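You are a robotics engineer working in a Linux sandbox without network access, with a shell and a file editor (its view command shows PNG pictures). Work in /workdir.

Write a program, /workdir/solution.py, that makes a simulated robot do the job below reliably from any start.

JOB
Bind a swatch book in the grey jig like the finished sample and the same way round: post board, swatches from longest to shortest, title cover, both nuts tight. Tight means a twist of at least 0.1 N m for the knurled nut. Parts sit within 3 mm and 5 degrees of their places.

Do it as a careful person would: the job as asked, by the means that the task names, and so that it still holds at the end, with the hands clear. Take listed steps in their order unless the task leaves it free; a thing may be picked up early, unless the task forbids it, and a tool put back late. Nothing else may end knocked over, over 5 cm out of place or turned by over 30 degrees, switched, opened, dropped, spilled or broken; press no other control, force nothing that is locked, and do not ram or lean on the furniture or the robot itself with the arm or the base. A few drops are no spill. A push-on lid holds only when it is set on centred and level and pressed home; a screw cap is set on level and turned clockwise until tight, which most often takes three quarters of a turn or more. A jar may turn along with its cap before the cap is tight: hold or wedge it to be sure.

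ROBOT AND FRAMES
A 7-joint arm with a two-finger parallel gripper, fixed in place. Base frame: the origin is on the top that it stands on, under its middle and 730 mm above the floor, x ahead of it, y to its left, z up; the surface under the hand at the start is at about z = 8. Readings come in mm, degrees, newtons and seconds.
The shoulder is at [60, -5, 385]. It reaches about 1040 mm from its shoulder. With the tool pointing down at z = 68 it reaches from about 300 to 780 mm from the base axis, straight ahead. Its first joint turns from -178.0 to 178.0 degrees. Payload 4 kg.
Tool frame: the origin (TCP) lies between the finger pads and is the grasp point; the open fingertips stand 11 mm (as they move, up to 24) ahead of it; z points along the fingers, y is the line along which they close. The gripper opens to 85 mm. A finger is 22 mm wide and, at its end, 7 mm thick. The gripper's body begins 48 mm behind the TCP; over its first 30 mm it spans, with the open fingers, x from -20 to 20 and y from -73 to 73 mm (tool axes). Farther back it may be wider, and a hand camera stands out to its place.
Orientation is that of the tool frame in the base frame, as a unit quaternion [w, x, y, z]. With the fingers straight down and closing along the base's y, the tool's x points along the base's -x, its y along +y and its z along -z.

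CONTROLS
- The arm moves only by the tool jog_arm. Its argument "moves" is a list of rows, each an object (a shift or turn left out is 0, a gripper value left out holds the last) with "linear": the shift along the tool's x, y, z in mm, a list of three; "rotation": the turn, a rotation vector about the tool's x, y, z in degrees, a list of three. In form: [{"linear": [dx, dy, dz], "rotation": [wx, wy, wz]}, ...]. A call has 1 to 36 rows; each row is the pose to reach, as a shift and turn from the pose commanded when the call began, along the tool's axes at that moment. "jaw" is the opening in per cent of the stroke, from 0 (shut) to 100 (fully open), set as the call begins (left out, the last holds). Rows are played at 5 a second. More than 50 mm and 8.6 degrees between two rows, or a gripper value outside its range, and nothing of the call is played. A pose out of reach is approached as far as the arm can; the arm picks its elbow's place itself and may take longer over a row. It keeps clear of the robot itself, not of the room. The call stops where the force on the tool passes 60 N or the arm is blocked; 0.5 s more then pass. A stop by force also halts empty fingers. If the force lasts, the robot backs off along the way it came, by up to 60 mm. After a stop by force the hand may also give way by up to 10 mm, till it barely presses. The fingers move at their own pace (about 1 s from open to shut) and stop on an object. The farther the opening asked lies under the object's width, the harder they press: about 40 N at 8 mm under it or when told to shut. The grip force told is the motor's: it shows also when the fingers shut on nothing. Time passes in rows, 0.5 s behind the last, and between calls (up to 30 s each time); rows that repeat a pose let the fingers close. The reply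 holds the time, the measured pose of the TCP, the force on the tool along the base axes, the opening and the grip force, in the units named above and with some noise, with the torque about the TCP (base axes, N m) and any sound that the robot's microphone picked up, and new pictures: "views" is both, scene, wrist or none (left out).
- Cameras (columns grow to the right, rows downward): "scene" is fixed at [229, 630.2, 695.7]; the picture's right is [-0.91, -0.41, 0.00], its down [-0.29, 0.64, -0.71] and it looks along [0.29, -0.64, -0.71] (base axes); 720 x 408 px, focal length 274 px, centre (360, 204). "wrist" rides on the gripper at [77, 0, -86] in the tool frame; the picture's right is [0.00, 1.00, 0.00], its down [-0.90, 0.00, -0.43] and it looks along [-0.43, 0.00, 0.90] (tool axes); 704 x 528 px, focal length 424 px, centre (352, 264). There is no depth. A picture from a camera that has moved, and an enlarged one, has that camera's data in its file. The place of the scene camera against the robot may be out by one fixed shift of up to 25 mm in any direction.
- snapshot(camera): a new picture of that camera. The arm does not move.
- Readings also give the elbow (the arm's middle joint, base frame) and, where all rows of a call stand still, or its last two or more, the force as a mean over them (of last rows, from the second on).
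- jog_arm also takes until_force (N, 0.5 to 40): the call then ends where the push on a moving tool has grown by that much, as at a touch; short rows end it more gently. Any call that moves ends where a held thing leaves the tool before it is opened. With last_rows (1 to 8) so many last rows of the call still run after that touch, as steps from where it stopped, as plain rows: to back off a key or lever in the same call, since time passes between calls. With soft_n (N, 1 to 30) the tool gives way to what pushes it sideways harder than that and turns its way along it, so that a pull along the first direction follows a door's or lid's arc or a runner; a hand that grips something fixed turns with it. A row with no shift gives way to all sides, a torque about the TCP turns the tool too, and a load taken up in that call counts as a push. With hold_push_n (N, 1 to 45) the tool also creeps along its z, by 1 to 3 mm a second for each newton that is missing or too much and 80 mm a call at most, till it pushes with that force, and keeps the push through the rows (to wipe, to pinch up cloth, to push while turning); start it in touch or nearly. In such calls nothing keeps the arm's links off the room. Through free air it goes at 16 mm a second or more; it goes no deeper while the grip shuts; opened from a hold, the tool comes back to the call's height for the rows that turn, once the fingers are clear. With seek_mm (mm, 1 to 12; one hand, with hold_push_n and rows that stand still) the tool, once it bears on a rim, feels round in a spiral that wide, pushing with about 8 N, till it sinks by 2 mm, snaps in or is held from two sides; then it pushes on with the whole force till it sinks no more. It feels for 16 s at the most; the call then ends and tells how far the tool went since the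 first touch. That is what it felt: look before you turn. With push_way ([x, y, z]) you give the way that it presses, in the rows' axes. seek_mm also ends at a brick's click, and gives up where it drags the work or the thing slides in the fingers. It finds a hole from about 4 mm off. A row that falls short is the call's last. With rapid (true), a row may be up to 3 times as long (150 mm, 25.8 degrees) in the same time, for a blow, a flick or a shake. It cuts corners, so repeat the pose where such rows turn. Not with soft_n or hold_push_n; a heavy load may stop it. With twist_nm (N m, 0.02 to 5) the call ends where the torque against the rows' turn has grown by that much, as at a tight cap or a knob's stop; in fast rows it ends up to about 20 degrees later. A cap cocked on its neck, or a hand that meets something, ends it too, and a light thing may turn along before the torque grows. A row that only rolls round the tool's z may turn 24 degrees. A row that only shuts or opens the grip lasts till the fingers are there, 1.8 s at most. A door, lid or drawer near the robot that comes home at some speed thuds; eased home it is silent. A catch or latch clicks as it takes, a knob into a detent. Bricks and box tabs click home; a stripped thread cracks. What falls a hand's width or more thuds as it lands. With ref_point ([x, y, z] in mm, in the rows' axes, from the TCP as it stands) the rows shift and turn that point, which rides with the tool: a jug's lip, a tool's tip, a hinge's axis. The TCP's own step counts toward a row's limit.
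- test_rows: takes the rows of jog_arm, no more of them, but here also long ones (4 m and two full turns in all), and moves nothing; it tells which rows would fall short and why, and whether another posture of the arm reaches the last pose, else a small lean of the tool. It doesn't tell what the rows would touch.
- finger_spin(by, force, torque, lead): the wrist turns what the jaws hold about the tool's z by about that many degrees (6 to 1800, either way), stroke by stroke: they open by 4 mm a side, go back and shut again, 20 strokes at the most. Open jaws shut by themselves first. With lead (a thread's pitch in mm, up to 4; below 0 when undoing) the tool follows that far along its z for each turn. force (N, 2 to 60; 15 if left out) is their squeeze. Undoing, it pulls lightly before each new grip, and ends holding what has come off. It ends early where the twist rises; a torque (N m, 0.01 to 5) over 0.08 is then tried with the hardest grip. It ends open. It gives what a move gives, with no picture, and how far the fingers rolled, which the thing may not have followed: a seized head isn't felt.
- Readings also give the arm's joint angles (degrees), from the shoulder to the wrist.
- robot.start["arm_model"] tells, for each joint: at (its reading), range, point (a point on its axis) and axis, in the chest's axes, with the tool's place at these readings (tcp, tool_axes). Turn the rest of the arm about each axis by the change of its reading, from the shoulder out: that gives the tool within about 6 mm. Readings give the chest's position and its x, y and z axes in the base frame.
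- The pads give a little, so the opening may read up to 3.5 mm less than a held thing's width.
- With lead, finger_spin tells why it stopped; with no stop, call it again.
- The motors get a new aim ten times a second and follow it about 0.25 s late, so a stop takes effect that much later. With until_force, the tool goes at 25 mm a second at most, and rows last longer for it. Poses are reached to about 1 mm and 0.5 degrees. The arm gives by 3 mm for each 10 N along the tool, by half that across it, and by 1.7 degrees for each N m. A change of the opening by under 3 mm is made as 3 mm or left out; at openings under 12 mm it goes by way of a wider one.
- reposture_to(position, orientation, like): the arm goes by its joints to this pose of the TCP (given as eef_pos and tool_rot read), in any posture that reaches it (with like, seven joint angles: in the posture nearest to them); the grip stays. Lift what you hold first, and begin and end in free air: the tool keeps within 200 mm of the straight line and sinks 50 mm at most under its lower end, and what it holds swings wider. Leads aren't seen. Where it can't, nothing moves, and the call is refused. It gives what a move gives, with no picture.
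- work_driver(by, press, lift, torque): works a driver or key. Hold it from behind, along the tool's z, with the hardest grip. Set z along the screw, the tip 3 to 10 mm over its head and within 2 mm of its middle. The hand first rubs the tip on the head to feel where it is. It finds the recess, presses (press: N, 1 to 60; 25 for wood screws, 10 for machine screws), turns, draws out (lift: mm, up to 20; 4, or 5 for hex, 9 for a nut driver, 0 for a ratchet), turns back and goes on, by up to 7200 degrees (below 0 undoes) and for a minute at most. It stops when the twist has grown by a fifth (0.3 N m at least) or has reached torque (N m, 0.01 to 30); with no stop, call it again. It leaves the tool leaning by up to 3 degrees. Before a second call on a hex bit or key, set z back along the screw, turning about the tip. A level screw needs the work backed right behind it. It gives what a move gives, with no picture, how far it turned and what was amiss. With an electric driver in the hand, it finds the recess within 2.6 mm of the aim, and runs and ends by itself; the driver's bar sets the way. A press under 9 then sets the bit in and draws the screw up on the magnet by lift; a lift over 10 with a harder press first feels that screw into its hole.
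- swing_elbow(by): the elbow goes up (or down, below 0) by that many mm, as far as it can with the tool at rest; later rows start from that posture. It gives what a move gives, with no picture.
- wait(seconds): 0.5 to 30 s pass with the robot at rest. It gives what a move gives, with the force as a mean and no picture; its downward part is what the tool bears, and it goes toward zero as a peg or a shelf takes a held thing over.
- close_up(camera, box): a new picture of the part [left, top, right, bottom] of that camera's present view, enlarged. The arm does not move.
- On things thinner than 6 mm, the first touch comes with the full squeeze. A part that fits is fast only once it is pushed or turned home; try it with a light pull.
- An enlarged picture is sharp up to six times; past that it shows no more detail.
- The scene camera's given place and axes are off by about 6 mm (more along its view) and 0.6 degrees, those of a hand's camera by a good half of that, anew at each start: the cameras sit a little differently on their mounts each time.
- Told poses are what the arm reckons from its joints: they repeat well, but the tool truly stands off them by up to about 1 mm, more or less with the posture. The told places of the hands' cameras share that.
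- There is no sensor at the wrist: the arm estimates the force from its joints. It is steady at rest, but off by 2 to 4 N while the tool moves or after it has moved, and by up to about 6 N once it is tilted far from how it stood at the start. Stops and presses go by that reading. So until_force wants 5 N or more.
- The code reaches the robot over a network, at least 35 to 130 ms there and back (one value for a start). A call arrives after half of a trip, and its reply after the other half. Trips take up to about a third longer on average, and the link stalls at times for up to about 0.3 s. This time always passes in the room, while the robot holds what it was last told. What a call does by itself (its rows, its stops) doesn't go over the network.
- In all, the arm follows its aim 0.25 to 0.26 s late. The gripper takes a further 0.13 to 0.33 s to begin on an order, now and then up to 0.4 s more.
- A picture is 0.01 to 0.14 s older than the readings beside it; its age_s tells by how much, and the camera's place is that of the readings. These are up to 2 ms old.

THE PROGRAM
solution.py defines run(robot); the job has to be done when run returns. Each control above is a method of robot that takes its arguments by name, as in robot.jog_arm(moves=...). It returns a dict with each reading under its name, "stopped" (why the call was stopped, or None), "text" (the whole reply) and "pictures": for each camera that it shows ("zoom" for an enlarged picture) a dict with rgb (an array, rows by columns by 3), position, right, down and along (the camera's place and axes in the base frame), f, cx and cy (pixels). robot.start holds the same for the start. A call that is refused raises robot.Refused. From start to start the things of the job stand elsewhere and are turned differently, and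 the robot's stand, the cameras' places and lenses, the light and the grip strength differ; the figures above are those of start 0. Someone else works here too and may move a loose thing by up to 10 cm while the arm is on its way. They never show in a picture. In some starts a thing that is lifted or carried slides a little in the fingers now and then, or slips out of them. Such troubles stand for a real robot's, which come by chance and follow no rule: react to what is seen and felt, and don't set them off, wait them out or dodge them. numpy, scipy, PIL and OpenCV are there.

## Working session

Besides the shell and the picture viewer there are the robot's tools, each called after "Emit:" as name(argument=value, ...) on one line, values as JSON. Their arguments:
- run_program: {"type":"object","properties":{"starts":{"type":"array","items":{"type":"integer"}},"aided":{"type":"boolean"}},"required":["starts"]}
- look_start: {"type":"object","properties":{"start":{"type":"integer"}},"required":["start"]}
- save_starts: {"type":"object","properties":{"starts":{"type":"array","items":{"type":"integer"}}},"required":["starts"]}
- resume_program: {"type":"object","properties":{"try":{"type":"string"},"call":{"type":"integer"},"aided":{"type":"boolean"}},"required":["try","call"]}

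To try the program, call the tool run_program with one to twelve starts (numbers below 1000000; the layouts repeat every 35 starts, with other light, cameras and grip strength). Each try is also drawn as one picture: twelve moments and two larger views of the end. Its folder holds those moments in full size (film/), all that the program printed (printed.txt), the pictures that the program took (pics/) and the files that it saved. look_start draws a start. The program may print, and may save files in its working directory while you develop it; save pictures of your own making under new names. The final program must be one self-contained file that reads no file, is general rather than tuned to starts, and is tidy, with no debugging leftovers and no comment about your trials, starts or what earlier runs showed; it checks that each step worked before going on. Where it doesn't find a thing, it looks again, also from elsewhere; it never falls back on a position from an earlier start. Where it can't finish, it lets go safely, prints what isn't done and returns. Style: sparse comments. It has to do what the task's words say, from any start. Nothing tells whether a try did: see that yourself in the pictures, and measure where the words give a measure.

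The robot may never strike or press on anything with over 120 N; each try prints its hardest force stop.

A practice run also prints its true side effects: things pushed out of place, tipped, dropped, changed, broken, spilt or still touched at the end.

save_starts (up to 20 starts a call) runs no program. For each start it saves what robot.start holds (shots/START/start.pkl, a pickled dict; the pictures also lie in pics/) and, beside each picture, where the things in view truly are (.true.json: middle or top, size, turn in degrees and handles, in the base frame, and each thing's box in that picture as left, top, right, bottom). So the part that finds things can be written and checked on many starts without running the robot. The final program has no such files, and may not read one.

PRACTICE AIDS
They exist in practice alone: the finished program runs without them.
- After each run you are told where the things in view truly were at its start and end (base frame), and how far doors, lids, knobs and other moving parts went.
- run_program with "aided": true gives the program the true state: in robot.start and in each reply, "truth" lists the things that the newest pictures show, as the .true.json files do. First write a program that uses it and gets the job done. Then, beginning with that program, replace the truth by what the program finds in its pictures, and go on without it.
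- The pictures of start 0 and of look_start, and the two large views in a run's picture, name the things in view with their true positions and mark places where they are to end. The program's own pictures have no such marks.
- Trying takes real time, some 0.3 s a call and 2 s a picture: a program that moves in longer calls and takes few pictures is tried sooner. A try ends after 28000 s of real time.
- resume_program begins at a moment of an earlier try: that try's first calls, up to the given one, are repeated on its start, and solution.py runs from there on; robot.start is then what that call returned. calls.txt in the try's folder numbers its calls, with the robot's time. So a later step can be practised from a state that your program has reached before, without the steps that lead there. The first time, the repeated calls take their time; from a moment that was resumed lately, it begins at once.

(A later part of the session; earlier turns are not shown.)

```bash
cd /workdir && cat src/e_arm.py src/f_bench.py
```

```text
# ---------------------------------------------------------------- the arm

STROKE = 85.2
PITCH = 1.0
WRIST = 309.5
ELBOW_UP = np.array([0.0, 25.0, 0.0, 90.0, 0.0, 60.0, 0.0])


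def down(yaw, pitch=0.0):
    """Fingers down and leaning out by pitch, with the camera on the side that yaw points to."""
    return turn("z", yaw) @ turn("y", -pitch) @ np.diag([1.0, -1.0, -1.0])


def heading(T):
    """The yaw of a tool pose, as down() takes it."""
    return np.degrees(np.arctan2(T[0, 1], -T[1, 1]))


def lean_of(T):
    """The pitch of a tool pose, as down() takes it."""
    way = turn("z", -heading(T)) @ T[:3, 2]
    return np.degrees(np.arctan2(way[0], -way[2]))


def raised(T, by):
    return frame(by * UP) @ T


def backed(T, by):
    return T @ frame(-by * UP)


def between(A, B, t):
    return nudged(A, t * offset(A, B))


class Arm:
    def __init__(self, robot):
        self.robot = robot
        self.read(robot.start)
        self.aim = self.pose
        self.shoulder = np.array(robot.start["chest position"]) + robot.start["arm_model"]["point"][1]
        self.mounts = [inv(self.pose) @ camera_frame(robot.start["pictures"]["wrist"])]
        self.camera = Camera(self.mounts[0])

    def read(self, reply):
        w, x, y, z = reply["tool_rot"]
        self.pose = frame(reply["eef_pos"], Rotation.from_quat([x, y, z, w]).as_matrix())
        self.reply = reply
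        self.opening = float(reply["width"])
        self.force = np.array(reply.get("mean force") or reply["force"], float)
        self.joints = np.array(reply["joint angles"], float)

    def bearing(self, point):
        return np.degrees(np.arctan2(point[1] - self.shoulder[1], point[0] - self.shoulder[0]))

    def roll_of(self, T):
        return wrap(heading(T) - self.bearing(T[:3, 3]))

    def strain(self, *poses):
        """Zero where the arm is at ease, and over one where it may fall short."""
        worst = 0.0
        for T in poses:
            wrist = backed(T, WRIST)[:3, 3] - self.shoulder
            outward = wrist[:2] @ unit(T[:2, 3] - self.shoulder[:2])
            worst = max(worst, (275 - outward) / 22, (norm(wrist) - 685) / 32, (abs(self.roll_of(T)) - 110) / 40)
        return worst

    def play(self, poses, **options):
        rows = [offset(self.aim, T) for T in poses]
        self.read(self.robot.jog_arm(
            moves=[{"linear": r[:3].tolist(), "rotation": np.degrees(r[3:]).tolist()} for r in rows], **options))
        if not self.reply["stopped"]:
            self.aim = poses[-1]
            return True
        # The aim stays on the rows' line, however far the arm gives.
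        line = [between(A, B, t) for A, B in zip([self.aim] + poses, poses) for t in np.linspace(0, 1, 9)]
        self.aim = min(line, key=lambda T: norm(offset(T, self.pose) * (1, 1, 1, 50, 50, 50)))
        if apart(self.aim, self.pose)[0] > 3:
            self.aim = self.pose
        return False

    def rows_to(self, goals, step, swing=7.0):
        legs = list(goals)
        # A long roll has to go the way that the last joint allows.
        roll = self.joints[6] + wrap(self.roll_of(self.aim) - self.joints[6])
        needed = self.roll_of(legs[0]) - roll
        if abs(needed) > 120:
            legs = [frame((1 - t) * self.aim[:3, 3] + t * legs[0][:3, 3], turn("z", t * needed) @ self.aim[:3, :3])
                    for t in (1 / 3, 2 / 3)] + legs
        poses = [self.aim]
        for leg in legs:
            start = poses[-1]
            shift, angle = apart(start, leg)
            count = int(max(1, np.ceil(shift / step), np.ceil(angle / swing)))
            poses += [between(start, leg, (k + 1) / count) for k in range(count)]
        return poses[1:]

    def move(self, *goals, step=40.0, swing=7.0, hold=0, opening=None, free=True, **options):
        """Goes through the goals on straight lines, and checks that it got there."""
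        poses = self.rows_to(goals, step, swing)
        poses += poses[-1:] * hold
        jaw = {} if opening is None else {"jaw": float(np.clip(100 * opening / STROKE, 0, 100))}
        while poses:
            count = next((k for k, T in enumerate(poses) if k == 36 or apart(self.aim, T)[1] > 150), len(poses))
            now, poses = poses[:count], poses[count:]
            if not self.play(now, **jaw, **({} if poses else options)):
                raise Trouble(f"the arm stopped: {self.reply['stopped']}")
            shift, angle = apart(self.aim, self.pose)
            if shift > 8 or angle > 4:
                self.aim = self.pose
                raise Trouble("the arm fell short")
        if free and (shift > 2.0 or angle > 1.2):
            self.aim = self.pose

    def feel(self, goal, force=6.0, step=2.0, **options):
        """Goes slowly towards goal; tells whether it touched something on the way."""
        poses = self.rows_to([goal], max(step, apart(self.aim, goal)[0] / 35))
        return not self.play(poses, until_force=force, **options)

    def trimmed(self, T):
        """T, shifted so as to make up for how far the hand now stands beside its aim."""
        return frame((self.aim - self.pose)[:3, 3] * (1, 1, 0)) @ T

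    def holds(self):
        return self.reply["gripper_force"] > 4 and self.opening > 2.5

    def rise(self, height):
        if self.aim[2, 3] < height - 1:
            self.move(raised(self.aim, height - self.aim[2, 3]), step=30)

    def spin(self, by, torque):
        self.read(self.robot.finger_spin(by=by, force=15, torque=torque, lead=PITCH if by > 0 else -PITCH))
        self.aim = self.pose

    def grip(self, opening):
        rows = int(abs(opening - self.opening) / 14) + 3
        self.move(self.aim, hold=rows, opening=opening, free=False)

    def look(self, *goals, **options):
        self.move(*(goals or [self.aim]), hold=3, views="wrist", **options)
        picture = self.reply["pictures"]["wrist"]
        if not self.camera.calibrated:
            self.mounts.append(inv(self.pose) @ camera_frame(picture))
            self.camera.told = nudged(self.mounts[0], np.median([offset(self.mounts[0], T) for T in self.mounts], 0))
        return View(picture, self.opening, self.camera)

    def reposture(self, T):
        x, y, z, w = Rotation.from_matrix(T[:3, :3]).as_quat().tolist()
        like = ELBOW_UP + (self.bearing(T[:3, 3]), 0, 0, 0, 0, 0, self.roll_of(T))
        self.read(self.robot.reposture_to(position=T[:3, 3].tolist(), orientation=[w, x, y, z], like=like.tolist()))
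        self.aim = T if apart(T, self.pose)[0] < 2 else self.pose


# ---------------------------------------------------------------- what stands where

TRAVEL = 135.0
WORKSPACE = np.array([520.0, 40.0, 0.0])


def first_found(finder, views):
    """Tries each of the views as the one to search in."""
    for k in range(len(views)):
        found = finder(views[k:] + views[:k])
        if found is not None:
            return found
    return None


class Bench:
    """Finds the things on the table and keeps track of them."""

    def __init__(self, robot):
        self.arm = Arm(robot)
        self.centre = WORKSPACE
        self.sample = self.jig = self.book = self.lost = None
        self.ledge = []
        self.plates = {}
        self.nuts = []
        self.false_nuts = []
        self.bound = []
        self.screwed = {}

    def sample_solids(self):
        return [] if self.sample is None else sample_solids(self.sample)

    def screwed_solids(self):
        return [nut_solid(T) for T in self.screwed.values()]

    def book_solids(self):
        if not self.bound:
            return []
        shape = BOOKS[self.bound[-1]]
        return shape.solids(self.book) + shape.rod_solids(self.book) + self.screwed_solids()

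    def plate_solids(self, but=None):
        return [s for name, T in self.plates.items() if name != but
                for s in SHAPES[name].solids(T) + SHAPES[name].rod_solids(T)]

    def obstacles(self, near, plate=None, nut=None):
        solids = self.sample_solids() + JIG.solids(self.jig) + self.book_solids() + self.plate_solids(plate)
        solids += self.ledge + [nut_solid(T) for T in self.nuts if T is not nut]
        return [s for s in solids if clearance(near[None], [s]) < 200]

    def lookouts(self):
        x, y, _ = self.centre
        spots = [((x - 30, y, 440), 0, 25), ((x + 150, y, 300), 0, 25), ((x, y, 260), 80, 0),
                 ((x - 60, y, 230), 0, 0), ((x, y, 260), -80, 0)]
        return [frame(position, down(yaw, pitch)) for position, yaw, pitch in spots]

    def more_lookouts(self):
        x, y, _ = self.centre
        spots = [((x + 150, y + 110, 240), 20), ((x + 150, y - 110, 240), 20), ((x, y - 110, 240), 10),
                 ((x - 110, y - 110, 240), 0), ((x - 110, y + 130, 240), 0), ((x, y + 130, 240), 10)]
        poses = [frame(position, down(0, pitch)) for position, pitch in spots]
        return [T for T in poses if self.arm.strain(T) < 1]

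    def views_around(self):
        """Pictures from over the place where a thing was lost, then from all over the table."""
        self.arm.rise(TRAVEL)
        poses = self.lookouts()[:2] + self.more_lookouts()
        if self.lost is not None:
            near = [frame((*(self.lost[:2, 3] + (dx, 0)), 230), down(0, 15)) for dx in (-20, -70, 60, 130, -130, 190)]
            poses = [T for T in near if self.arm.strain(T) < 0.8][:2] + poses
        for T in poses:
            yield self.arm.look(T, opening=STROKE)

    def reset_posture(self):
        arm, place = self.arm, WORKSPACE + (-40, 0, 330)
        arm.rise(250)
        with suppress(Trouble):
            arm.move(frame(place, arm.aim[:3, :3]), opening=STROKE)
        arm.reposture(frame(place, down(0)))

    def unwind(self):
        """A wrist that has flipped over has little roll left."""
        if abs(self.arm.joints[4]) > 85:
            self.reset_posture()

    def find_work_area(self):
        arm = self.arm
        x, y, _ = WORKSPACE
        self.reset_posture()
        places = []
        for side in (0, -150, 150):
            view = arm.look(frame((x - 50, y + side, 460), down(0, 25)))
            self.sample = find_sample([view], WORKSPACE, 560)
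            fits = [find_plate(name, [view], WORKSPACE, 560, self.sample_solids()) for name in SWATCHES]
            places += [fit.pose[:3, 3] for fit in fits if fit]
            if len(places) >= 4 and np.ptp(places, axis=0)[0] > 250:
                self.centre = (np.min(places, 0) + np.max(places, 0)) / 2 * (1, 1, 0)
                return view
        raise Trouble("the swatches are not to be seen")

    def calibrate(self, views):
        solids, sightings = self.sample_solids(), []
        for name in SWATCHES:
            best = None
            for view in views:
                fit = find_plate(name, [view], self.centre, 420, solids)
                best = fit if fit and (best is None or fit.quality > best.quality) else best
                if best and best.quality > GOOD:
                    break
            fits = [(v, find_plate(name, [v], best.pose[:3, 3], 70, solids)) for v in views if best]
            sightings += [(name, v, fit.pose) for v, fit in fits if fit and apart(fit.pose, best.pose)[0] < 25]
        self.arm.camera.correction = np.eye(4)
        agreement = calibrate(self.arm.camera, sightings, solids) if len(sightings) >= 10 else 0
        say("cal", show(self.arm.camera.correction), agreement, len(sightings))  #D
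        if agreement < 0.6:
            raise Trouble("the pictures do not agree with each other")
        self.arm.camera.calibrated = True

    def survey(self):
        views = [self.find_work_area()]
        views = [self.arm.look(T) for T in self.lookouts()] + views
        self.sample = first_found(lambda vs: find_sample(vs, self.centre, 480), views)
        self.calibrate(views)
        for extra in [None, *self.more_lookouts()]:
            views = views if extra is None else [self.arm.look(extra)] + views[:5]
            self.take_stock(views)
            if self.sample is not None and self.jig is not None:
                break
        else:
            raise Trouble("the jig or the sample is not to be seen")
        if self.jig[:3, 0] @ self.sample[:3, 0] < 0:
            self.jig = self.jig @ flat(0, 0, 0, 180)
        self.book = self.jig @ BOARD_IN_JIG
        things = np.array([T[:3, 3] for T in (self.sample, self.jig, *self.plates.values(), *self.nuts)])
        self.ledge = find_ledge(views, self.jig[:3, 3], things)
        say("ledge", [(show(T), low[2]) for T, low, _ in self.ledge[:1]])  #D
        say("jig", show(self.jig), "sample", show(self.sample), "nuts", [show(T)[:3] for T in self.nuts])  #D
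        for name, T in self.plates.items(): say(name, show(T))  #D

    def take_stock(self, views):
        self.sample = first_found(lambda vs: find_sample(vs, self.centre, 480), views)
        for name in PLATES:
            fit = first_found(lambda vs: find_plate(name, vs, self.centre, 450, self.sample_solids(), name == BOARD), views)
            if fit:
                self.plates[name] = fit.pose
        solids = self.sample_solids() + self.plate_solids()
        self.jig = first_found(lambda vs: find_jig(vs, self.centre, 220, solids), views)
        for view in views:
            self.note_nuts([fit.pose for fit in find_nuts(view, self.centre, 520, solids)])

    def note_nuts(self, found):
        self.nuts = found + [T for T in self.nuts if all(apart(T, other)[0] > 15 for other in found)]

    def sight_plate(self, name, view, centre, radius):
        best = None
        searches = [(False, REST_TOP, 0), (False, 0.0, 0)] + [(True, z, 0) for z in (REST_TOP, 22.0, 38.0, 54.0)]
        for askew, z, roll in searches + [(True, 20.0, roll) for roll in (35, 55)]:
            fit = find_plate(name, [view], centre, radius, self.sample_solids(), askew, z, roll)
            if fit and (best is None or fit.quality > best.quality + 0.04):
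                best = fit
            if best and best.quality > GOOD and (askew or name != BOARD):
                break
        return best

    def locate_plate(self, name):
        self.lost = self.plates.pop(name, self.lost)
        for view in self.views_around():
            fit = self.sight_plate(name, view, view.eye * (1, 1, 0), 1.1 * view.eye[2])
            if fit:
                self.plates[name] = fit.pose
                return
        raise Trouble(f"the {name} is not to be seen")

    def sight_nuts(self, view, centre, radius):
        """Looks for loose nuts on the table, the jig and the book; tells whether there are any."""
        posts = [(self.book @ frame((*pin, 0)), (-4, -4, BOOK_TOP), (4, 4, POST_TOP)) for pin in PINS]
        fixed = self.sample_solids() + self.screwed_solids() + posts
        book = self.book_solids()
        fits = find_nuts(view, self.book[:3, 3], 55, fixed, JIG_TOP + BOOK_TOP)
        fits += find_tipped_nuts(view, self.book[:3, 3], 55, fixed, JIG_TOP + BOOK_TOP)
        for x, level in ((-62, 34), (-87, 24), (-112, 14)):
            fits += find_nuts(view, apply(self.book, (x, 0, 0)), 30, fixed, level + JIG_TOP, leaning=True)
        fits = [fit for fit in fits if 0 < clearance(fit.pose[None, :3, 3], book) < 11.5]
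        for level in (0.0, REST_TOP):
            fits += find_nuts(view, centre, radius, fixed + book, level)
            fits += find_tipped_nuts(view, centre, radius, fixed + book, level)
        fits += find_nuts(view, centre, radius, fixed + book, REST_TOP, leaning=True)
        found = []
        # Of the fits on one line of sight the best counts, and a flat one on the table is likeliest.
        for fit in sorted(fits, key=lambda fit: 0.06 * (10 < tilt_of(fit.pose) < 70) + fit.pose[2, 3] / 500 - fit.quality):
            place = fit.pose[:3, 3]
            if (norm((place - centre)[:2]) < 1.5 * radius
                    and all(norm(place - other) > 10 for other in self.false_nuts)
                    and all(norm(np.cross(unit(place - view.eye), T[:3, 3] - view.eye)) > 12 for T in found)):
                found.append(fit.pose)
        if self.lost is not None:
            found.sort(key=lambda T: apart(T, self.lost)[0])
        say("nuts seen", *[show(T) for T in found])  #D
        self.note_nuts(found)
        return bool(found)

    def locate_nut(self):
        for view in self.views_around():
            if self.sight_nuts(view, view.eye * (1, 1, 0), 1.1 * view.eye[2]):
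                return
        raise Trouble("no loose nut is to be seen")

    def sight_posts(self, view, solids):
        """The book's frame, such that its posts' tips are where this view has them."""
        top = self.bound[-1]
        whole = Fit(BOOKS[top], self.book, [view], firmness((3, 3, 1.5), (0.3, 0.2, 2)), 1.5, solids)
        if whole.score() < 0.4:
            raise Trouble("the book is not as it was left")
        tips = frame((*PINS.mean(0), POST_TOP))
        rough = levelled(whole.pose @ tips, JIG_TOP + POST_TOP) @ inv(tips)
        posts = Fit(POSTS[top], rough, [view], firmness((3, 3, 0.05), (0.02, 0.02, 0.3)), 1.0, solids)
        say("posts", show(inv(self.book) @ rough), round(whole.score(), 2), show(inv(self.book) @ posts.pose), round(posts.score(), 2), posts.count())  #D
        return levelled(posts.pose, JIG_TOP) if posts.score() > 0.55 and apart(posts.pose, rough)[0] < 1.6 else rough
```

```bash
cd /workdir && sed -n 1,330p src/g_job.py
```

```text
# ---------------------------------------------------------------- the job

HOVER = 125.0
CARRY = 84.0
TRIES = 10
RECOIL = 2.0
BLOCKED = 40.0
NUT_OPENING = 30.0
NUT_LIFT = 20.0
THREAD_START = POST_TOP - 2.6
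TWIST = 0.25
TURNING_LEAN = 45.0
NUDGES = ((0, 0), (0, 0), (-1, 0), (0, 1), (0, -1), (1, 0))


def nut_depth(nut):
    """How far a nut reaches below its middle."""
    tilt = np.radians(tilt_of(nut))
    return NUT_H / 2 * np.cos(tilt) + (NUT_R - 0.2) * np.sin(tilt)


def nut_take(nut, yaw, pitch):
    """The tool's pose for taking a nut, with the fingers' lower corner just above what it lies on."""
    lean = np.sin(np.radians(pitch))
    tip = nut[:3, 3] + turn("z", yaw) @ (11 * lean ** 3, 0, 2.5 + 10 * abs(lean) - nut_depth(nut))
    return backed(frame(tip, down(yaw, pitch)), tip_ahead(2 * NUT_R))


def lowest_finger(grip):
    """How far the fingers stay above the underside of the nut that they hold."""
    return apply(grip, [(x, 0, tip_ahead(2 * NUT_R)) for x in (-11, 11)])[:, 2].min() + NUT_H / 2


def fit_for_post(grip):
    return -34 < lean_of(grip) < 39 and lowest_finger(grip) > -1.0


class Job(Bench):
    def __init__(self, robot):
        super().__init__(robot)
        self.troubles = (Trouble, robot.Refused)
        self.tight = []
        self.way_back = None
        self.failed = []
        self.round = 0

    def tried(self, take):
        """The drawback of a grip that is like one that failed."""
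        return sum(15 for T in self.failed if apart(T, take)[0] < 10 and apart(T, take)[1] < 35)

    def fail(self, take, reason):
        self.failed.append(take)
        raise Trouble(reason)

    def lift(self, by):
        take = self.way_back = self.arm.aim
        self.arm.move(raised(take, 8), raised(take, by), step=15)

    def let_go(self, opening):
        self.way_back = None
        self.arm.grip(opening)
        self.arm.move(raised(self.arm.aim, 15), step=8)

    # ------------------------------------------------------------ flat parts

    def plate_grips(self, name):
        """Grips, each with its drawback. A plate that slopes sideways may be taken with the hand upright."""
        if name == BOARD:
            return [(frame((*PINS[1], 38), down(yaw, pitch)), 0.2 * abs(pitch))
                    for yaw in range(-180, 180, 15) for pitch in (0, -12, 12)]
        slope = np.degrees(np.arcsin(self.plates[name][2, 1]))
        rolls = -slope * np.array([0, 0.5, 1, 1.3]) if 2.5 < abs(slope) < 25 else [0]
        grips = []
        for shift, pitch, roll in grid([0, 6, -6, 20, -20, 34, -34], range(-40, 41, 4), rolls):
            tip = (HEAD - PLATES[name][0] / 2 + shift, 0, abs(np.sin(np.radians((pitch, roll)))) @ (5, -WIDTH / 2) - 1)
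            grips.append((backed(frame(tip, turn("x", roll) @ down(0, pitch)), tip_ahead(WIDTH)),
                          0.1 * abs(pitch) + 0.2 * abs(roll) + 0.05 * abs(shift) + 3 * (abs(shift) > 7)))
        return grips

    def slats(self, view, points, name):
        """The share of the points that lie over a wooden rest, going by the colour beside the plate named."""
        return share([view], "wood", points * (1, 1, 0) + 4 * UP, SHAPES[name].solids(self.plates[name]))

    def choose_grip(self, name, view=None):
        """The best grip, and its drawback."""
        arm, pose = self.arm, self.plates[name]
        goal = raised(self.book, LEVEL[name])
        solids = self.obstacles(pose[:3, 3], plate=name)
        hand = hand_points(30 if name == BOARD else 66)
        tips = grid(np.linspace(-11, 11, 5), [-39, -34, 34, 39], [tip_ahead(WIDTH)])
        swept = grid(np.linspace(-12, 12, 7), [-41, -36, -31, 31, 36, 41], [tip_ahead(WIDTH)])
        options = []
        for grip, cost in self.plate_grips(name):
            take, put = pose @ grip, goal @ grip
            strain = arm.strain(take, backed(take, HOVER), put, raised(put, 60))
            cost += 8 * strain + 100 * (strain > 1) + 0.01 * (abs(arm.roll_of(take)) + abs(arm.roll_of(put)))
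            options.append((cost + self.tried(take), grip))

        def surcharge(grip):
            cost = 4 * np.clip(2 - clearance(apply(pose @ grip, hand), solids), 0, 8)
            if name != BOARD:
                shallow = pose @ raised(grip, PLATES[name][1] - 1.2)
                ends = apply(shallow, tips)
                cost += 2 * max(0, -1 - clearance(apply(pose @ grip, tips), [TABLE]))
                cost += BLOCKED * (clearance(ends, solids + [TABLE]) < -1 or clearance(apply(shallow, hand), solids) < -0.5)
                if view is not None and ends[:, 2].min() < REST_TOP - 1:
                    cost += np.clip(250 * (self.slats(view, apply(shallow, swept), name) - 0.03), 0, BLOCKED)
            return cost

        cost, grip = cheapest(options, surcharge)
        say("grip", name, show(grip), round(cost, 1))  #D
        return grip, cost

    def drag_clear(self, name, view):
        """Draws a plate that cannot be gripped where it lies into the open, under the shut fingers."""
        arm, pose, (length, thickness) = self.arm, self.plates[name], PLATES[name]
        solids = self.obstacles(pose[:3, 3], plate=name)
        middle = apply(pose, (HEAD - length / 2, 0, thickness))
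        face = apply(pose, grid(np.linspace(HEAD - length, HEAD, 15), np.linspace(-27, 27, 7), [thickness]))
        sides = np.r_[-47:-30:4, 31:48:4]
        room = apply(levelled(pose, 0), grid(HEAD - length / 2 + np.linspace(-16, 16, 5), sides, [4]))
        downhill = pose[:3, 2] * (1, 1, 0)
        steep = tilt_of(pose) > 25

        def drawback(shift):
            way = np.vstack([face + t * shift for t in (0.25, 0.5, 0.75, 1)])
            end = np.vstack([face * (1, 1, 0) + 2 * UP, room]) + shift
            wood = 80 * self.slats(view, room + shift, name) + 120 * self.slats(view, way[way[:, 2] < 12], name)
            return (10 * max(0, -clearance(way, solids)) + np.clip(10 - clearance(end, solids), 0, 25) + wood
                    + 0.05 * max(0, norm((middle + shift - self.centre)[:2]) - 180))

        shifts = [size * way for size in (25, 40, 60, 85, 110) for way in ring(1.0, 24)]
        shift = cheapest([(0.06 * norm(s) - (90 if steep else 25) * downhill @ unit(s), s) for s in shifts], drawback)[1]
        options = []
        for along, across, roll, pitch in grid([0, -20, 20], [0, -9, 9, -18, 18], range(-90, 91, 30), [0, -15, 15, -30, 30]):
            spot = apply(pose, (HEAD - length / 2 + along, across, thickness))
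            T = backed(frame(spot, down(arm.bearing(spot) + roll, pitch)), tip_ahead(0))
            strain = arm.strain(T, frame(shift) @ T, raised(T, 60))
            options.append((0.1 * norm(spot - middle) + 0.5 * spot[2] * (not steep) + 0.2 * abs(pitch) + 0.01 * abs(roll)
                            + 6 * strain + 100 * (strain > 1), T))
        hand = hand_points(0)
        T = cheapest(options, lambda T: 4 * np.clip(3 - clearance(apply(T, hand), solids), 0, 10))[1]
        say("drag", show(T), shift)  #D
        arm.move(raised(T, max(arm.aim[2, 3] - T[2, 3], 60)), opening=0, hold=4)
        arm.move(raised(T, 32 if steep else 20))
        if arm.feel(raised(T, -12)):
            way = (T[:3, :3].T @ -UP).tolist()
            arm.play(arm.rows_to([frame(shift) @ arm.aim], 3.0), hold_push_n=8.0, push_way=way)
            arm.aim = raised(arm.aim, arm.pose[2, 3] - arm.aim[2, 3])
            self.plates[name] = frame(shift) @ pose
        arm.move(raised(arm.aim, 30))
        self.locate_plate(name)

    def approach_plate(self, name):
        """Looks at the plate from above till it lies where it was last seen; returns the grip to take."""
        arm, length = self.arm, PLATES[name][0]
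        for _ in range(6):
            expected = self.plates[name]
            grip, cost = self.choose_grip(name)
            above = expected @ grip if cost < BLOCKED else frame(expected[:3, 3] + 20 * UP, down(heading(expected @ grip), 10))
            arm.rise(TRAVEL)
            view = arm.look(backed(above, HOVER), opening=66)
            fit = refit_plate(name, expected, view, ASKEW if name == BOARD else LYING, ASKEW, self.sample_solids())
            if fit.quality < GOOD:
                other = self.sight_plate(name, view, apply(expected, (HEAD - length / 2, 0, 0)), 130)
                fit = other if other and other.quality > fit.quality else fit
            if fit.quality < FAIR:
                self.locate_plate(name)
                continue
            say("hover", name, show(fit.pose), round(fit.quality, 2))  #D
            self.plates[name] = fit.pose
            grip, cost = self.choose_grip(name, view)
            if name != BOARD and (cost >= BLOCKED or len(self.failed) >= 2):
                self.failed = []
                self.drag_clear(name, view)
            elif apart(fit.pose, expected)[0] < 6 and apart(fit.pose, expected)[1] < 5:
                return grip
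        raise Trouble(f"the {name} cannot be reached")

    def pick_plate(self, name):
        """Takes a swatch by its long edges, or the board by its inner post; returns the grip."""
        arm, thickness = self.arm, PLATES[name][1]
        opening, width, gap = (30.0, 2 * POST_R, 38) if name == BOARD else (66.0, WIDTH, 14)
        grip = self.approach_plate(name)
        pose = self.plates[name]
        view = arm.look(backed(pose @ grip, 85), backed(pose @ grip, gap + 9), opening=opening)
        fit = refit_plate(name, pose, view, ASKEW if name == BOARD else LYING, ASKEW)
        say("close", name, show(fit.pose), round(fit.quality, 2))  #D
        if fit.quality < 0.3:
            raise Trouble(f"the {name} has moved")
        pose = self.plates[name] = fit.pose if tilt_of(fit.pose) > 1 else levelled(fit.pose, fit.pose[2, 3])
        # The fingertips move ahead as they shut, so the open ones feel that much deeper.
        reach = tip_ahead(width) - tip_ahead(opening)
        arm.move(backed(pose @ grip, gap))
        take = arm.trimmed(pose @ grip)
        if arm.feel(backed(take, -reach), step=3.0):
            short = max(0.0, reach - RECOIL - offset(take, arm.aim)[2])
            if short > (10 if name == BOARD else thickness - 0.8):
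                self.fail(pose @ grip, f"something is in the way beside the {name}")
            take = backed(take, short)
        arm.move(take, free=False)
        arm.grip(max(0.0, width - 5.5))
        if not arm.holds() or abs(arm.opening - width + 0.8) > 2.5:
            self.fail(pose @ grip, f"the fingers missed the {name}")
        grip = inv(pose) @ arm.pose
        self.lost = self.plates.pop(name)
        self.lift(max(CARRY - pose[2, 3], 30))
        return grip

    def held_plate(self, name, grip, view):
        """The grip as it is now."""
        firm = firmness(1.0, (1, 1, 2)) if name == BOARD else GRIPPED
        loose = firmness(5, 12) if name == BOARD else SLID
        fit = refit_plate(name, view.tool @ inv(grip), view, firm, loose)
        say("held", name, show(inv(fit.pose) @ view.tool), round(fit.quality, 2))  #D
        if not self.arm.holds() or fit.quality < 0.3:
            raise Trouble(f"the {name} is not properly in the fingers")
        return inv(fit.pose) @ view.tool

    def lay_board(self, grip):
        arm = self.arm
        grip = self.held_plate(BOARD, grip, arm.look(raised(self.book, CARRY - JIG_TOP) @ grip, step=25))
        view = arm.look(raised(self.book, 18) @ grip, step=25)
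        grip = self.held_plate(BOARD, grip, view)
        fit = refit_jig(self.jig, [view], SHAPES[BOARD].solids(view.tool @ inv(grip)))
        say("jig", show(fit.pose), fit.quality)  #D
        if fit.quality > 0.5 and apart(fit.pose, self.jig)[0] < (12 if self.round else 3):
            self.jig = levelled(fit.pose if self.round else between(self.jig, fit.pose, 0.5), 0)
            self.book = self.jig @ BOARD_IN_JIG
        arm.move(arm.trimmed(raised(self.book, 10) @ grip), hold=1)
        arm.feel(arm.trimmed(raised(self.book, -1.5) @ grip), step=1.5)
        self.let_go(30)

    def bring_beside(self, name, grip):
        """Carries a plate round the book to its open side; returns the view from there."""
        x, y, _ = (inv(self.book) @ self.arm.aim @ inv(grip))[:3, 3]
        ends = np.clip(x, -195, PLATES[name][0] + 21)
        way = [(ends, 80)] * bool(y < 80 and ends != x) + [(-30, 80), (-30, 62)]
        poses = [self.book @ frame((*place, CARRY - JIG_TOP)) @ grip for place in way]
        return self.arm.look(*[T for T in poses[:-1] if self.arm.strain(T) < 1], poses[-1], step=30)

    def thread(self, name, grip):
        arm = self.arm
        view = self.bring_beside(name, grip)
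        grip = self.held_plate(name, grip, view)
        book = self.sight_posts(view, SHAPES[name].solids(view.tool @ inv(grip)))
        arm.move(raised(book, POST_TOP + 18) @ grip, step=20)
        for dx, dy in NUDGES:
            aim = book @ frame((dx, dy, 0))
            grip = self.held_plate(name, grip, arm.look(raised(aim, POST_TOP + 6) @ grip, step=15))
            arm.move(arm.trimmed(raised(aim, POST_TOP + 3) @ grip), hold=1)
            arm.feel(arm.trimmed(raised(aim, POST_TOP - 6) @ grip), step=1.5)
            view = arm.look(free=False)
            grip = self.held_plate(name, grip, view)
            heights = apply(inv(book) @ view.tool @ inv(grip), np.c_[PINS, (0, 0)])[:, 2]
            say("holes at", heights, show(inv(book) @ view.tool @ inv(grip)))  #D
            if heights.max() < POST_TOP - 3.2:
                break
            arm.move(raised(arm.aim, 10))
        else:
            raise Trouble(f"the {name} does not go onto the posts")
        self.way_back = None
        self.plates[name] = raised(book, LEVEL[name])
        for force in (6.0, 12.0):
            left = (arm.pose @ inv(grip))[2, 3] - JIG_TOP - LEVEL[name]
            if left > 4 or force == 6:
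                arm.feel(raised(arm.aim, -left - 0.5), force, step=2.5)
        say("left", (arm.pose @ inv(grip))[2, 3] - JIG_TOP - LEVEL[name])  #D
        self.let_go(66)

    def press(self, point, level):
        """Pushes on the book with shut fingers."""
        arm = self.arm
        arm.rise(110)
        T = self.book @ frame((*point, level + tip_ahead(0)), down(0))
        arm.move(frame((*T[:2, 3], arm.aim[2, 3]), T[:3, :3]), opening=0, hold=5)
        arm.move(raised(T, POST_TOP + 8 - level))
        arm.feel(raised(T, -2), 12.0)
        say("pressed", arm.pose[2, 3] - T[2, 3])  #D
        arm.rise(110)

    def seated(self, name):
        """Looks whether the plate lies in its place, and presses it home if it hangs."""
        goal = raised(self.book, LEVEL[name])
        length, thickness = PLATES[name]
        for again in (False, True, True):
            self.arm.rise(100)
            view = self.arm.look(goal @ frame((HEAD - length / 2, 0, 100), down(0, 8)), opening=STROKE)
            fit = refit_plate(name, goal, view, firmness(1.0, 0.5), ASKEW)
            step = offset(goal, fit.pose)
            say("seated", name, show(inv(goal) @ fit.pose), round(fit.quality, 2))  #D
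            if fit.quality > FAIR and norm(step[:2]) < 2.2 and step[2] < 1.6 and tilt_of(fit.pose) < 1.8:
                if name == BOARD:
                    self.book = levelled(fit.pose, JIG_TOP)
                return True
            if fit.quality < GOOD:
                fit = self.sight_plate(name, view, goal[:3, 3], 100) or fit
            if fit.quality > FAIR:
                self.plates[name] = fit.pose
                if not self.in_book(name):
                    return False
            elif again:
                self.plates.pop(name, None)
                return False
            self.press((-57, 0) if name == BOARD else (0, -13), LEVEL[name] + thickness)
        return False

    def in_book(self, name):
        pins = apply(inv(self.book) @ self.plates[name], np.c_[PINS, (0, 0)])
        return norm(pins[:, :2] - PINS, axis=1).max() < 3.5 and pins[:, 2].max() < (8 if name == BOARD else POST_TOP)

    def bind(self, name):
        if name not in self.plates:
            self.locate_plate(name)
        if name == BOARD:
            if not self.in_book(name) or self.round:
                self.lay_board(self.pick_plate(name))
        elif not self.in_book(name):
            self.thread(name, self.pick_plate(name))
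        if not self.seated(name):
            raise Trouble(f"the {name} does not lie in its place")
        self.plates.pop(name, None)
        self.bound.append(name)

    # ------------------------------------------------------------ nuts

    def choose_take(self, nut, view=None):
        arm, place = self.arm, nut[:3, 3]
        solids = self.obstacles(place, nut=nut)
        hand = hand_points(NUT_OPENING)
```

```bash
cd /workdir && sed -n 330,640p src/g_job.py; cat build.py; cat dev/faults.py; cat dev/ov.sh dev/ev.sh; ls dev runs | head -120
```

```text
        hand = hand_points(NUT_OPENING)
        tips = grid(np.linspace(-12, 12, 7), [-24, -20, -16, -13, 13, 16, 20, 24], [tip_ahead(NUT_OPENING) - 4])
        yaws = arm.bearing(place) + np.arange(-150, 151, 10)
        if tilt_of(nut) > 10:
            yaws = np.degrees(np.arctan2(nut[1, 2], nut[0, 2])) + np.array([0, 180])
        options = []
        for yaw, pitch in grid(yaws, range(-36, 37, 4)):
            take = nut_take(nut, yaw, pitch)
            strain = arm.strain(take, backed(take, 60), backed(take, HOVER - 15))
            options.append((6 * strain + 100 * (strain > 1) + 0.25 * abs(pitch) + 0.01 * abs(arm.roll_of(take))
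                            + self.tried(take), take))

        def surcharge(take):
            cost = 3 * np.clip(4 - clearance(apply(take, hand), solids), 0, 12)
            return cost + (0 if view is None else 30 * share([view], "wood", apply(take, tips), [nut_solid(nut)]))

        cost, take = cheapest(options, surcharge)
        say("nut take", show(take), round(cost, 1))  #D
        return take

    def pick_nut(self):
        """Takes a loose nut; returns the grip."""
        arm = self.arm
        self.false_nuts = []
        if self.round or not self.nuts:
            self.locate_nut()
        for _ in range(6):
            expected = self.nuts[0]
            arm.rise(TRAVEL)
            view = arm.look(backed(self.choose_take(expected), HOVER - 15), opening=66)
            self.nuts.pop(0)
            fit = refit_loose_nut(expected, view)
            say("hover nut", show(fit.pose), round(fit.quality, 2))  #D
            if fit.quality > 0.6:
                self.note_nuts([fit.pose])
                return self.take_nut(self.choose_take(fit.pose, view))
            self.lost = expected
            nearby = self.sight_nuts(view, expected[:3, 3], 130)
            self.false_nuts.append(expected[:3, 3])
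            if not nearby:
                self.locate_nut()
        raise Trouble("the nut is not where it was seen")

    def grasp_nut(self, take):
        arm = self.arm
        arm.grip(2 * NUT_R - 5.5)
        if not arm.holds() or abs(arm.opening - 19) > 2.5:
            self.fail(take, "the fingers missed the nut")

    def take_nut(self, take):
        arm, nut = self.arm, self.nuts[0]
        above = backed(take, 60)
        arm.move(raised(above, max(arm.aim[2, 3] - above[2, 3], 0)), above, opening=NUT_OPENING + 6)
        fit = refit_loose_nut(nut, arm.look(backed(take, 28)))
        say("close nut", show(fit.pose), round(fit.quality, 2))  #D
        if fit.quality < FAIR:
            raise Trouble("the nut has moved")
        nut = self.nuts[0] = fit.pose
        yaw = heading(take)
        if tilt_of(nut) > 10:
            yaw += wrap(2 * (np.degrees(np.arctan2(nut[1, 2], nut[0, 2])) - yaw)) / 2
        take = nut_take(nut, yaw, lean_of(take))
        arm.move(backed(take, 18), opening=NUT_OPENING, hold=2)
        if arm.feel(arm.trimmed(take), step=2.5) and arm.aim[2, 3] - take[2, 3] > nut_depth(nut) - 1.5:
            self.fail(take, "something is in the way beside the nut")
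        self.grasp_nut(take)
        # The nut's frame is set square to the fingers, with z up or else away from the camera.
        axis = turn("z", -yaw) @ nut[:3, 2]
        tipped = (np.degrees(np.arctan2(axis[0], axis[2])) + 135) % 180 - 135
        grip = inv(frame(nut[:3, 3], turn("z", yaw) @ turn("y", tipped))) @ arm.pose
        self.nuts.pop(0)
        self.lift(NUT_LIFT)
        return grip

    def route(self, goal):
        """Tool poses that take a held nut to goal, no higher than the things on the way ask for."""
        arm = self.arm
        hand = hand_points(2 * NUT_R)
        way = [arm.aim] + arm.rows_to([goal], 20)
        height, poses = arm.aim[2, 3], []
        for T, ahead in zip(way, way[1:]):
            solids = self.obstacles(ahead[:3, 3]) + [(frame(REST_TOP * UP), *TABLE[1:])]
            while height < TRAVEL and clearance(apply(raised(ahead, height - ahead[2, 3]), hand), solids) < 12:
                height += 4
            poses.append(raised(T, height - T[2, 3]))
        return poses + [raised(goal, max(0, height - goal[2, 3])), goal]

    def held_nut(self, grip, view):
        """The grip as it is now, as far as the view can tell."""
        nut, seen = view.tool @ inv(grip), True
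        if abs(facing(view, nut)) > 0.3:
            fit = refit_nut(nut, view, firmness((2, 0.3, 1.0), (0.1, 1.0, 0.1)), firmness((8, 0.5, 6), (1, 20, 0.1)))
            nut, seen = fit.pose, fit.quality > 0.35
            say("held nut", show(inv(fit.pose) @ view.tool), round(fit.quality, 2))  #D
        if not (seen and self.arm.holds()):
            raise Trouble("the nut is not properly in the fingers")
        return inv(nut) @ view.tool

    def best_yaw(self, place, *tools):
        """The frame at that place, turned so that the tool poses given in it are easy and clear."""
        solids = self.obstacles(place) + [TABLE]
        hand = np.vstack([apply(T, hand_points(NUT_OPENING)) for T in tools])
        options = []
        for yaw in range(-180, 180, 15):
            spot = flat(*place, yaw_of(self.book) + yaw)
            strain = self.arm.strain(*[raised(spot @ T, by) for T in tools for by in (0, 40)])
            options.append((6 * strain + 100 * (strain > 1) + 0.01 * abs(self.arm.roll_of(spot @ tools[0])), spot))
        high = hand[hand[:, 2] > 8]
        cost, spot = cheapest(options, lambda spot: 3 * np.clip(6 - clearance(apply(spot, high), solids), 0, 30))
        say("yaw", show(spot), round(cost, 1))  #D
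        return spot

    def regrip_nut(self, grip):
        """Sets the nut on the cover, flat or on its side, and swings the loosened fingers round it towards upright."""
        arm, lean = self.arm, lean_of(grip)
        quarters = np.sign(lean) * ((abs(lean) + 35) // 90)
        rest = frame((NUT_R if quarters % 2 else NUT_H / 2) * UP, turn("y", 90 * quarters))
        leans = (-TURNING_LEAN, 0, TURNING_LEAN) if quarters else (0,)
        spot = self.best_yaw(apply(self.book, (0, 8, BOOK_TOP)), rest @ grip, *[nut_take(rest, 0, a) for a in leans])
        nut = spot @ rest
        grip = self.held_nut(grip, arm.look(*self.route(raised(nut, NUT_LIFT) @ grip), step=25, swing=6))
        arm.move(raised(nut, 6) @ grip, step=8)
        arm.feel(arm.trimmed(raised(nut, -1.5) @ grip), step=1.5)
        self.way_back = None
        arm.grip(2 * NUT_R + 6)
        takes = [nut_take(nut, yaw_of(spot), a) for a in np.linspace(lean_of(arm.aim), -TURNING_LEAN * np.sign(quarters), 12)]
        arm.move(*takes, swing=5)
        arm.move(arm.trimmed(takes[-1]), hold=1)
        self.grasp_nut(takes[-1])
        grip = inv(nut) @ arm.pose
        self.lift(NUT_LIFT)
        return grip

    def set_nut(self, k, grip):
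        """Lowers the nut onto the post; returns the grip, and the nut's pose if the thread has caught it."""
        arm = self.arm
        post = self.best_yaw(apply(self.book, (*PINS[k], THREAD_START + NUT_H / 2)), grip)
        tip = POST_TOP - THREAD_START
        view = arm.look(*self.route(raised(post, CARRY - JIG_TOP - THREAD_START) @ grip), step=25)
        grip = self.held_nut(grip, view)
        book = self.sight_posts(view, [nut_solid(view.tool @ inv(grip))] + self.screwed_solids())
        post[:2, 3] = apply(book, (*PINS[k], 0))[:2]
        for dx, dy in NUDGES:
            aim = frame((dx, dy, 0)) @ post
            grip = self.held_nut(grip, arm.look(raised(aim, tip + 5) @ grip, step=15))
            if not fit_for_post(grip):
                return grip, None
            arm.move(arm.trimmed(raised(aim, tip + 2) @ grip), hold=1)
            # A nut that the thread has caught would lift the book with it.
            way_back, self.way_back = self.way_back, None
            arm.feel(arm.trimmed(raised(aim, -4.5) @ grip), step=1.2)
            view = arm.look(free=False)
            grip = self.held_nut(grip, view)
            nut = view.tool @ inv(grip)
            say("nut at", show(inv(post) @ nut))  #D
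            if -2.4 < nut[2, 3] - post[2, 3] < tip - 0.9:
                return grip, nut
            arm.move(raised(arm.aim, 14), step=5)
            self.way_back = way_back
            if nut[2, 3] < post[2, 3]:
                # It slid down the post: the thread only starts from the nut's other face.
                return frame(rotation=turn("y", 180)) @ grip, None
        raise Trouble("the nut does not go onto the post")

    def start_nut(self, k, grip):
        for _ in range(9):
            if fit_for_post(grip):
                grip, nut = self.set_nut(k, grip)
                if nut is not None:
                    self.let_go(NUT_OPENING + 4)
                    return nut
            grip = self.regrip_nut(grip)
        raise Trouble("the thread does not take the nut")

    def sight_screwed(self, k):
        """The pose of the nut on this post, or None if there is none."""
        seat = self.book @ frame((*PINS[k], BOOK_TOP + NUT_H / 2))
        self.arm.rise(105)
        views = [self.arm.look(seat @ frame((x, 0, 62), down(0)), opening=60) for x in (-45, 0)]
        fit = max((NutFit(raised(seat, z), views, firmness((2, 2, 3), 0.3), 1.0) for z in (0, 2, 4, 6)),
                  key=lambda fit: fit.score("rim"))
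        say("screwed", show(inv(seat) @ fit.pose), round(fit.score("rim"), 2))  #D
        return fit.pose if fit.score("rim") > FAIR and norm((fit.pose - seat)[:2, 3]) < 3 else None

    def gap_under(self, nut):
        return nut[2, 3] - NUT_H / 2 - JIG_TOP - BOOK_TOP

    def reach_for(self, nut, roll=0.0):
        arm = self.arm
        T = nut_take(levelled(nut, nut[2, 3] - min(self.gap_under(nut), 0)), arm.bearing(nut[:3, 3]) + roll, 0)
        self.unwind()
        arm.rise(T[2, 3] + 22)
        arm.move(raised(T, 22), opening=NUT_OPENING + 4, hold=2)
        arm.move(raised(T, 14))
        if arm.feel(arm.trimmed(T)) and arm.aim[2, 3] > T[2, 3] + 3:
            raise Trouble("something is in the way beside the post")

    def run_down(self, nut):
        """Spins the nut until it resists; tells whether it did."""
        self.reach_for(nut)
        for _ in range(2 + int(max(self.gap_under(nut), 0) / 2)):
            self.arm.spin(1800, TWIST)
            if self.arm.reply["stopped"]:
                return True
        return False

    def take_off(self, nut):
        """Unscrews a nut that does not run down; returns the grip."""
        arm = self.arm
        self.reach_for(nut)
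        for _ in range(5):
            arm.spin(-1800, 1.0)
            if arm.holds():
                arm.move(raised(arm.aim, NUT_LIFT), step=5)
                return nut_take(np.eye(4), 0, 0)
        raise Trouble("the nut does not come off the post")

    def screw_on(self, k):
        nut = self.sight_screwed(k) if self.round else None
        for anew in (False, False, True, False):
            if nut is None or anew:
                nut = self.start_nut(k, self.pick_nut() if nut is None else self.take_off(nut))
            resists = self.run_down(nut)
            self.let_go(NUT_OPENING + 4)
            nut = self.sight_screwed(k)
            if nut is not None and resists and self.gap_under(nut) < 2.2:
                self.screwed[k] = nut
                return
        raise Trouble("the nut does not screw down")

    def snug(self, k):
        """Twists with the hardest grip until the pads slide over the knurling."""
        arm = self.arm
        self.reach_for(self.screwed[k], -20)
        arm.grip(0)
        if not arm.holds():
            raise Trouble("the fingers missed the nut")
        arm.move(arm.aim @ flat(0, 0, 0, 50), free=False, swing=3)
        self.let_go(NUT_OPENING + 4)
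        self.tight.append(k)

    # ------------------------------------------------------------ the whole

    def recover(self):
        """Puts back what the hand holds, and brings the hand up."""
        arm = self.arm
        arm.aim = arm.pose
        if arm.holds() and self.way_back is not None:
            arm.rise(self.way_back[2, 3] + 70)
            arm.move(raised(self.way_back, arm.aim[2, 3] - self.way_back[2, 3]), raised(self.way_back, 30), step=25)
            arm.feel(self.way_back)
        self.lost = arm.pose
        if arm.holds():
            self.let_go(min(STROKE, arm.opening + 12))
        self.way_back = None
        arm.move(backed(arm.aim, 20), step=10)
        arm.rise(TRAVEL)

    def attempt(self, step, *arguments):
        self.failed = []
        for self.round in range(TRIES):
            try:
                self.unwind()
                return step(*arguments)
            except self.troubles as trouble:
                reason = trouble
                say("TROUBLE", arguments, trouble)  #D
            for _ in range(3):
                with suppress(*self.troubles):
                    self.recover()
                    break
        raise Trouble(reason)

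    def work(self):
        self.attempt(self.survey)
        for name in PLATES:
            self.attempt(self.bind, name)
        for step in (self.screw_on, self.snug):
            for k in (0, 1):
                self.attempt(step, k)
        self.arm.move(raised(self.arm.aim, 100))


def run(robot):
    job = Job(robot)
    try:
        job.work()
        print("The swatch book is bound and both nuts are tight.")
    except job.troubles as trouble:
        left = [name for name in PLATES if name not in job.bound] + ["nut"] * (2 - len(job.tight))
        print(f"Stopped because {trouble}. Not done: {', '.join(left)}.")
import glob,sys,re
src=''.join(open(f).read() for f in sorted(glob.glob('/workdir/src/*.py')))
if 'final' in sys.argv:
    src=''.join(l for l in src.splitlines(True) if not l.rstrip().endswith('#D'))
else:
    for f in sys.argv[1:]: src+='\n'+open(f).read()
    src+='\n'+open('/workdir/dev/debug.py').read()
compile(src,'solution.py','exec')
open('/workdir/solution.py','w').write(src.rstrip()+'\n')
print(len(src.splitlines()),'lines')
# practice only: opens the fingers on the way, to exercise the recoveries
FAULT = dict(plate=0.5, nut=0.8, per_part=1, per_nut=2, far=520)
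class Faulty:
    def __init__(s, robot):
        s._r = robot; s.start = robot.start; s.Refused = robot.Refused; s.last = robot.start; s.jaw = 100; s.left = None; s.was = False
        s.rng = np.random.default_rng(int(robot.start['pictures']['wrist']['rgb'].astype(np.int64).sum()) + FAULT.get('seed', 0)); s.done = {}; s.job = None
    def __getattr__(s, name):
        f = getattr(s._r, name)
        def call(**kw):
            s.last = f(**kw); return s.last
        return call
    def jog_arm(s, **kw):
        job = JOBS[-1] if JOBS else None
        holding = job is not None and job.way_back is not None and s.last['gripper_force'] > 4 and s.last['width'] > 3
        if holding and not s.was:
            nut = len(job.bound) == len(PLATES); key = (len(job.bound), len(job.screwed))
            s.left = None
            if s.done.get(key, 0) < FAULT['per_nut' if nut else 'per_part'] and s.rng.random() < FAULT['nut' if nut else 'plate']:
                s.left = s.rng.uniform(25, FAULT['far']); s.key = key
        s.was = holding
        s.jaw = kw.get('jaw', s.jaw)
        if holding and s.left is not None and 'until_force' not in kw:
            Ts = [np.eye(4)] + [nudged(np.eye(4), np.r_[m['linear'], np.radians(m['rotation'])]) for m in kw['moves']]
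            for k in range(1, len(Ts)):
                s.left -= apart(Ts[k - 1], Ts[k])[0]
                if s.left < 0:
                    s.left = None; s.done[s.key] = s.done.get(s.key, 0) + 1
                    rows = lambda A, Bs: [{'linear': offset(A, B)[:3].tolist(), 'rotation': np.degrees(offset(A, B)[3:]).tolist()} for B in Bs]
                    j = max(0, k - 2)
                    if j: s._r.jog_arm(moves=rows(Ts[0], Ts[1:j + 1]))
                    s._r.jog_arm(moves=rows(Ts[j], Ts[j + 1:k + 2]), jaw=min(100, (s.last['width'] + 6) / 0.852))
                    r = dict(s._r.jog_arm(moves=rows(Ts[0], [Ts[0]] * 3), jaw=s.jaw))
                    r['stopped'] = 'INJECTED the held thing left the tool'; s.last = r
                    return r
        s.last = s._r.jog_arm(**kw); return s.last
JOBS = []
_Job = Job
class Job(_Job):
    def __init__(s, robot):
        super().__init__(Faulty(robot)); JOBS.append(s)
#!/bin/bash
for d in /workdir/runs/$1_*; do echo "== ${d##*/} $(tail -n1 $d/printed.txt | cut -c1-60)"; awk '/^[0-9]+ /{n=$1} /TROUBLE|## drag|reposture|Error/{print n, $0}' $d/log.txt | grep -v "^[0-9] [0-9] reposture" | sed -e 's/the arm stopped: //; s/; the commanded.*//; s/## TROUBLE //; s/ the held thing left the tool//; s/[0-9]* reposture.*/reposture/; s/## drag \[[^]]*\]/drag/; s/ swatch//g; s/[(),'"'"']//g; s/  */ /g; s/INJECTED/INJ/; s/stopped in row/SLIP/' | cut -c1-70 | tr '\n' ';'; echo; done
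#!/bin/bash
# ev.sh run from to : compact event view between call numbers
awk -v a=$2 -v b=$3 '/^[0-9]+ /{n=$1} n>=a && n<=b' /workdir/runs/$1/log.txt | grep -v "^    plate\|^    nut\|^    jig\|^    sample\|TEXT stopped\|TRUTH ('\(slat\|second\|finished\)" | sed -e "s/jog_arm {'moves': /{/; s/ M \[[^]]*\]//; s/'views': 'wrist'/V/; s/; the commanded pose.*//; s/the force on the tool changed by as much as was asked/force/; s/ q \[[^]]*\]//; s/ t [0-9.]* / /; s/'until_force'/uf/; s/'jaw'/jaw/; s/^ *TRUTH/  T/; s/\.0\([],)]\)/\1/g; s/  */ /g; s/, 'push_way[^]]*\]//" | grep -v "${4:-XXXX}" | cut -c1-150
dev:
base0.py
cal4.npz
cal_007_start0.pkl
cal_007_start14.pkl
cal_007_start16.pkl
cal_007_start25.pkl
cal_007_start3.pkl
cal_007_start8.pkl
cal_008_start4.pkl
col.py
cor_007_start0.pkl
cor_007_start14.pkl
cor_007_start16.pkl
cor_007_start25.pkl
cor_007_start3.pkl
cor_007_start8.pkl
cor_008_start4.pkl
crop.py
debug.py
ed.py
ev.sh
exp1.py
exp2.py
exp3.py
faults.py
geo0.py
geo1.py
geo2.py
lg.py
lib.py
lv.sh
m.py
ov.sh
pv.py
t_bias.py
t_cal.py
t_col.py
t_even.py
t_find.py
t_held.py
t_jig.py
t_jig2.py
t_lean.py
t_sight.py
t_steep.py
t_tip.py
t_v2.py

runs:
002_start1
005_start4
006_start4
007_start0
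007_start14
007_start16
007_start25
007_start3
007_start8
008_start4
009_start10
010_start10
011_start10
012_start0
012_start14
012_start16
012_start3
013_start16
014_start1
014_start10
014_start11
014_start12
014_start13
014_start2
014_start4
014_start5
014_start6
014_start7
014_start8
014_start9
015_start1
015_start10
015_start16
015_start4
016_start15
016_start17
016_start18
016_start19
016_start20
016_start21
016_start22
016_start23
017_start15
017_start17
017_start20
017_start21
017_start24
017_start26
017_start27
017_start28
017_start29
017_start30
017_start31
017_start32
018_start24
018_start26
018_start27
018_start32
018_start33
018_start34
018_start35
018_start36
018_start37
018_start38
018_start39
018_start40
```

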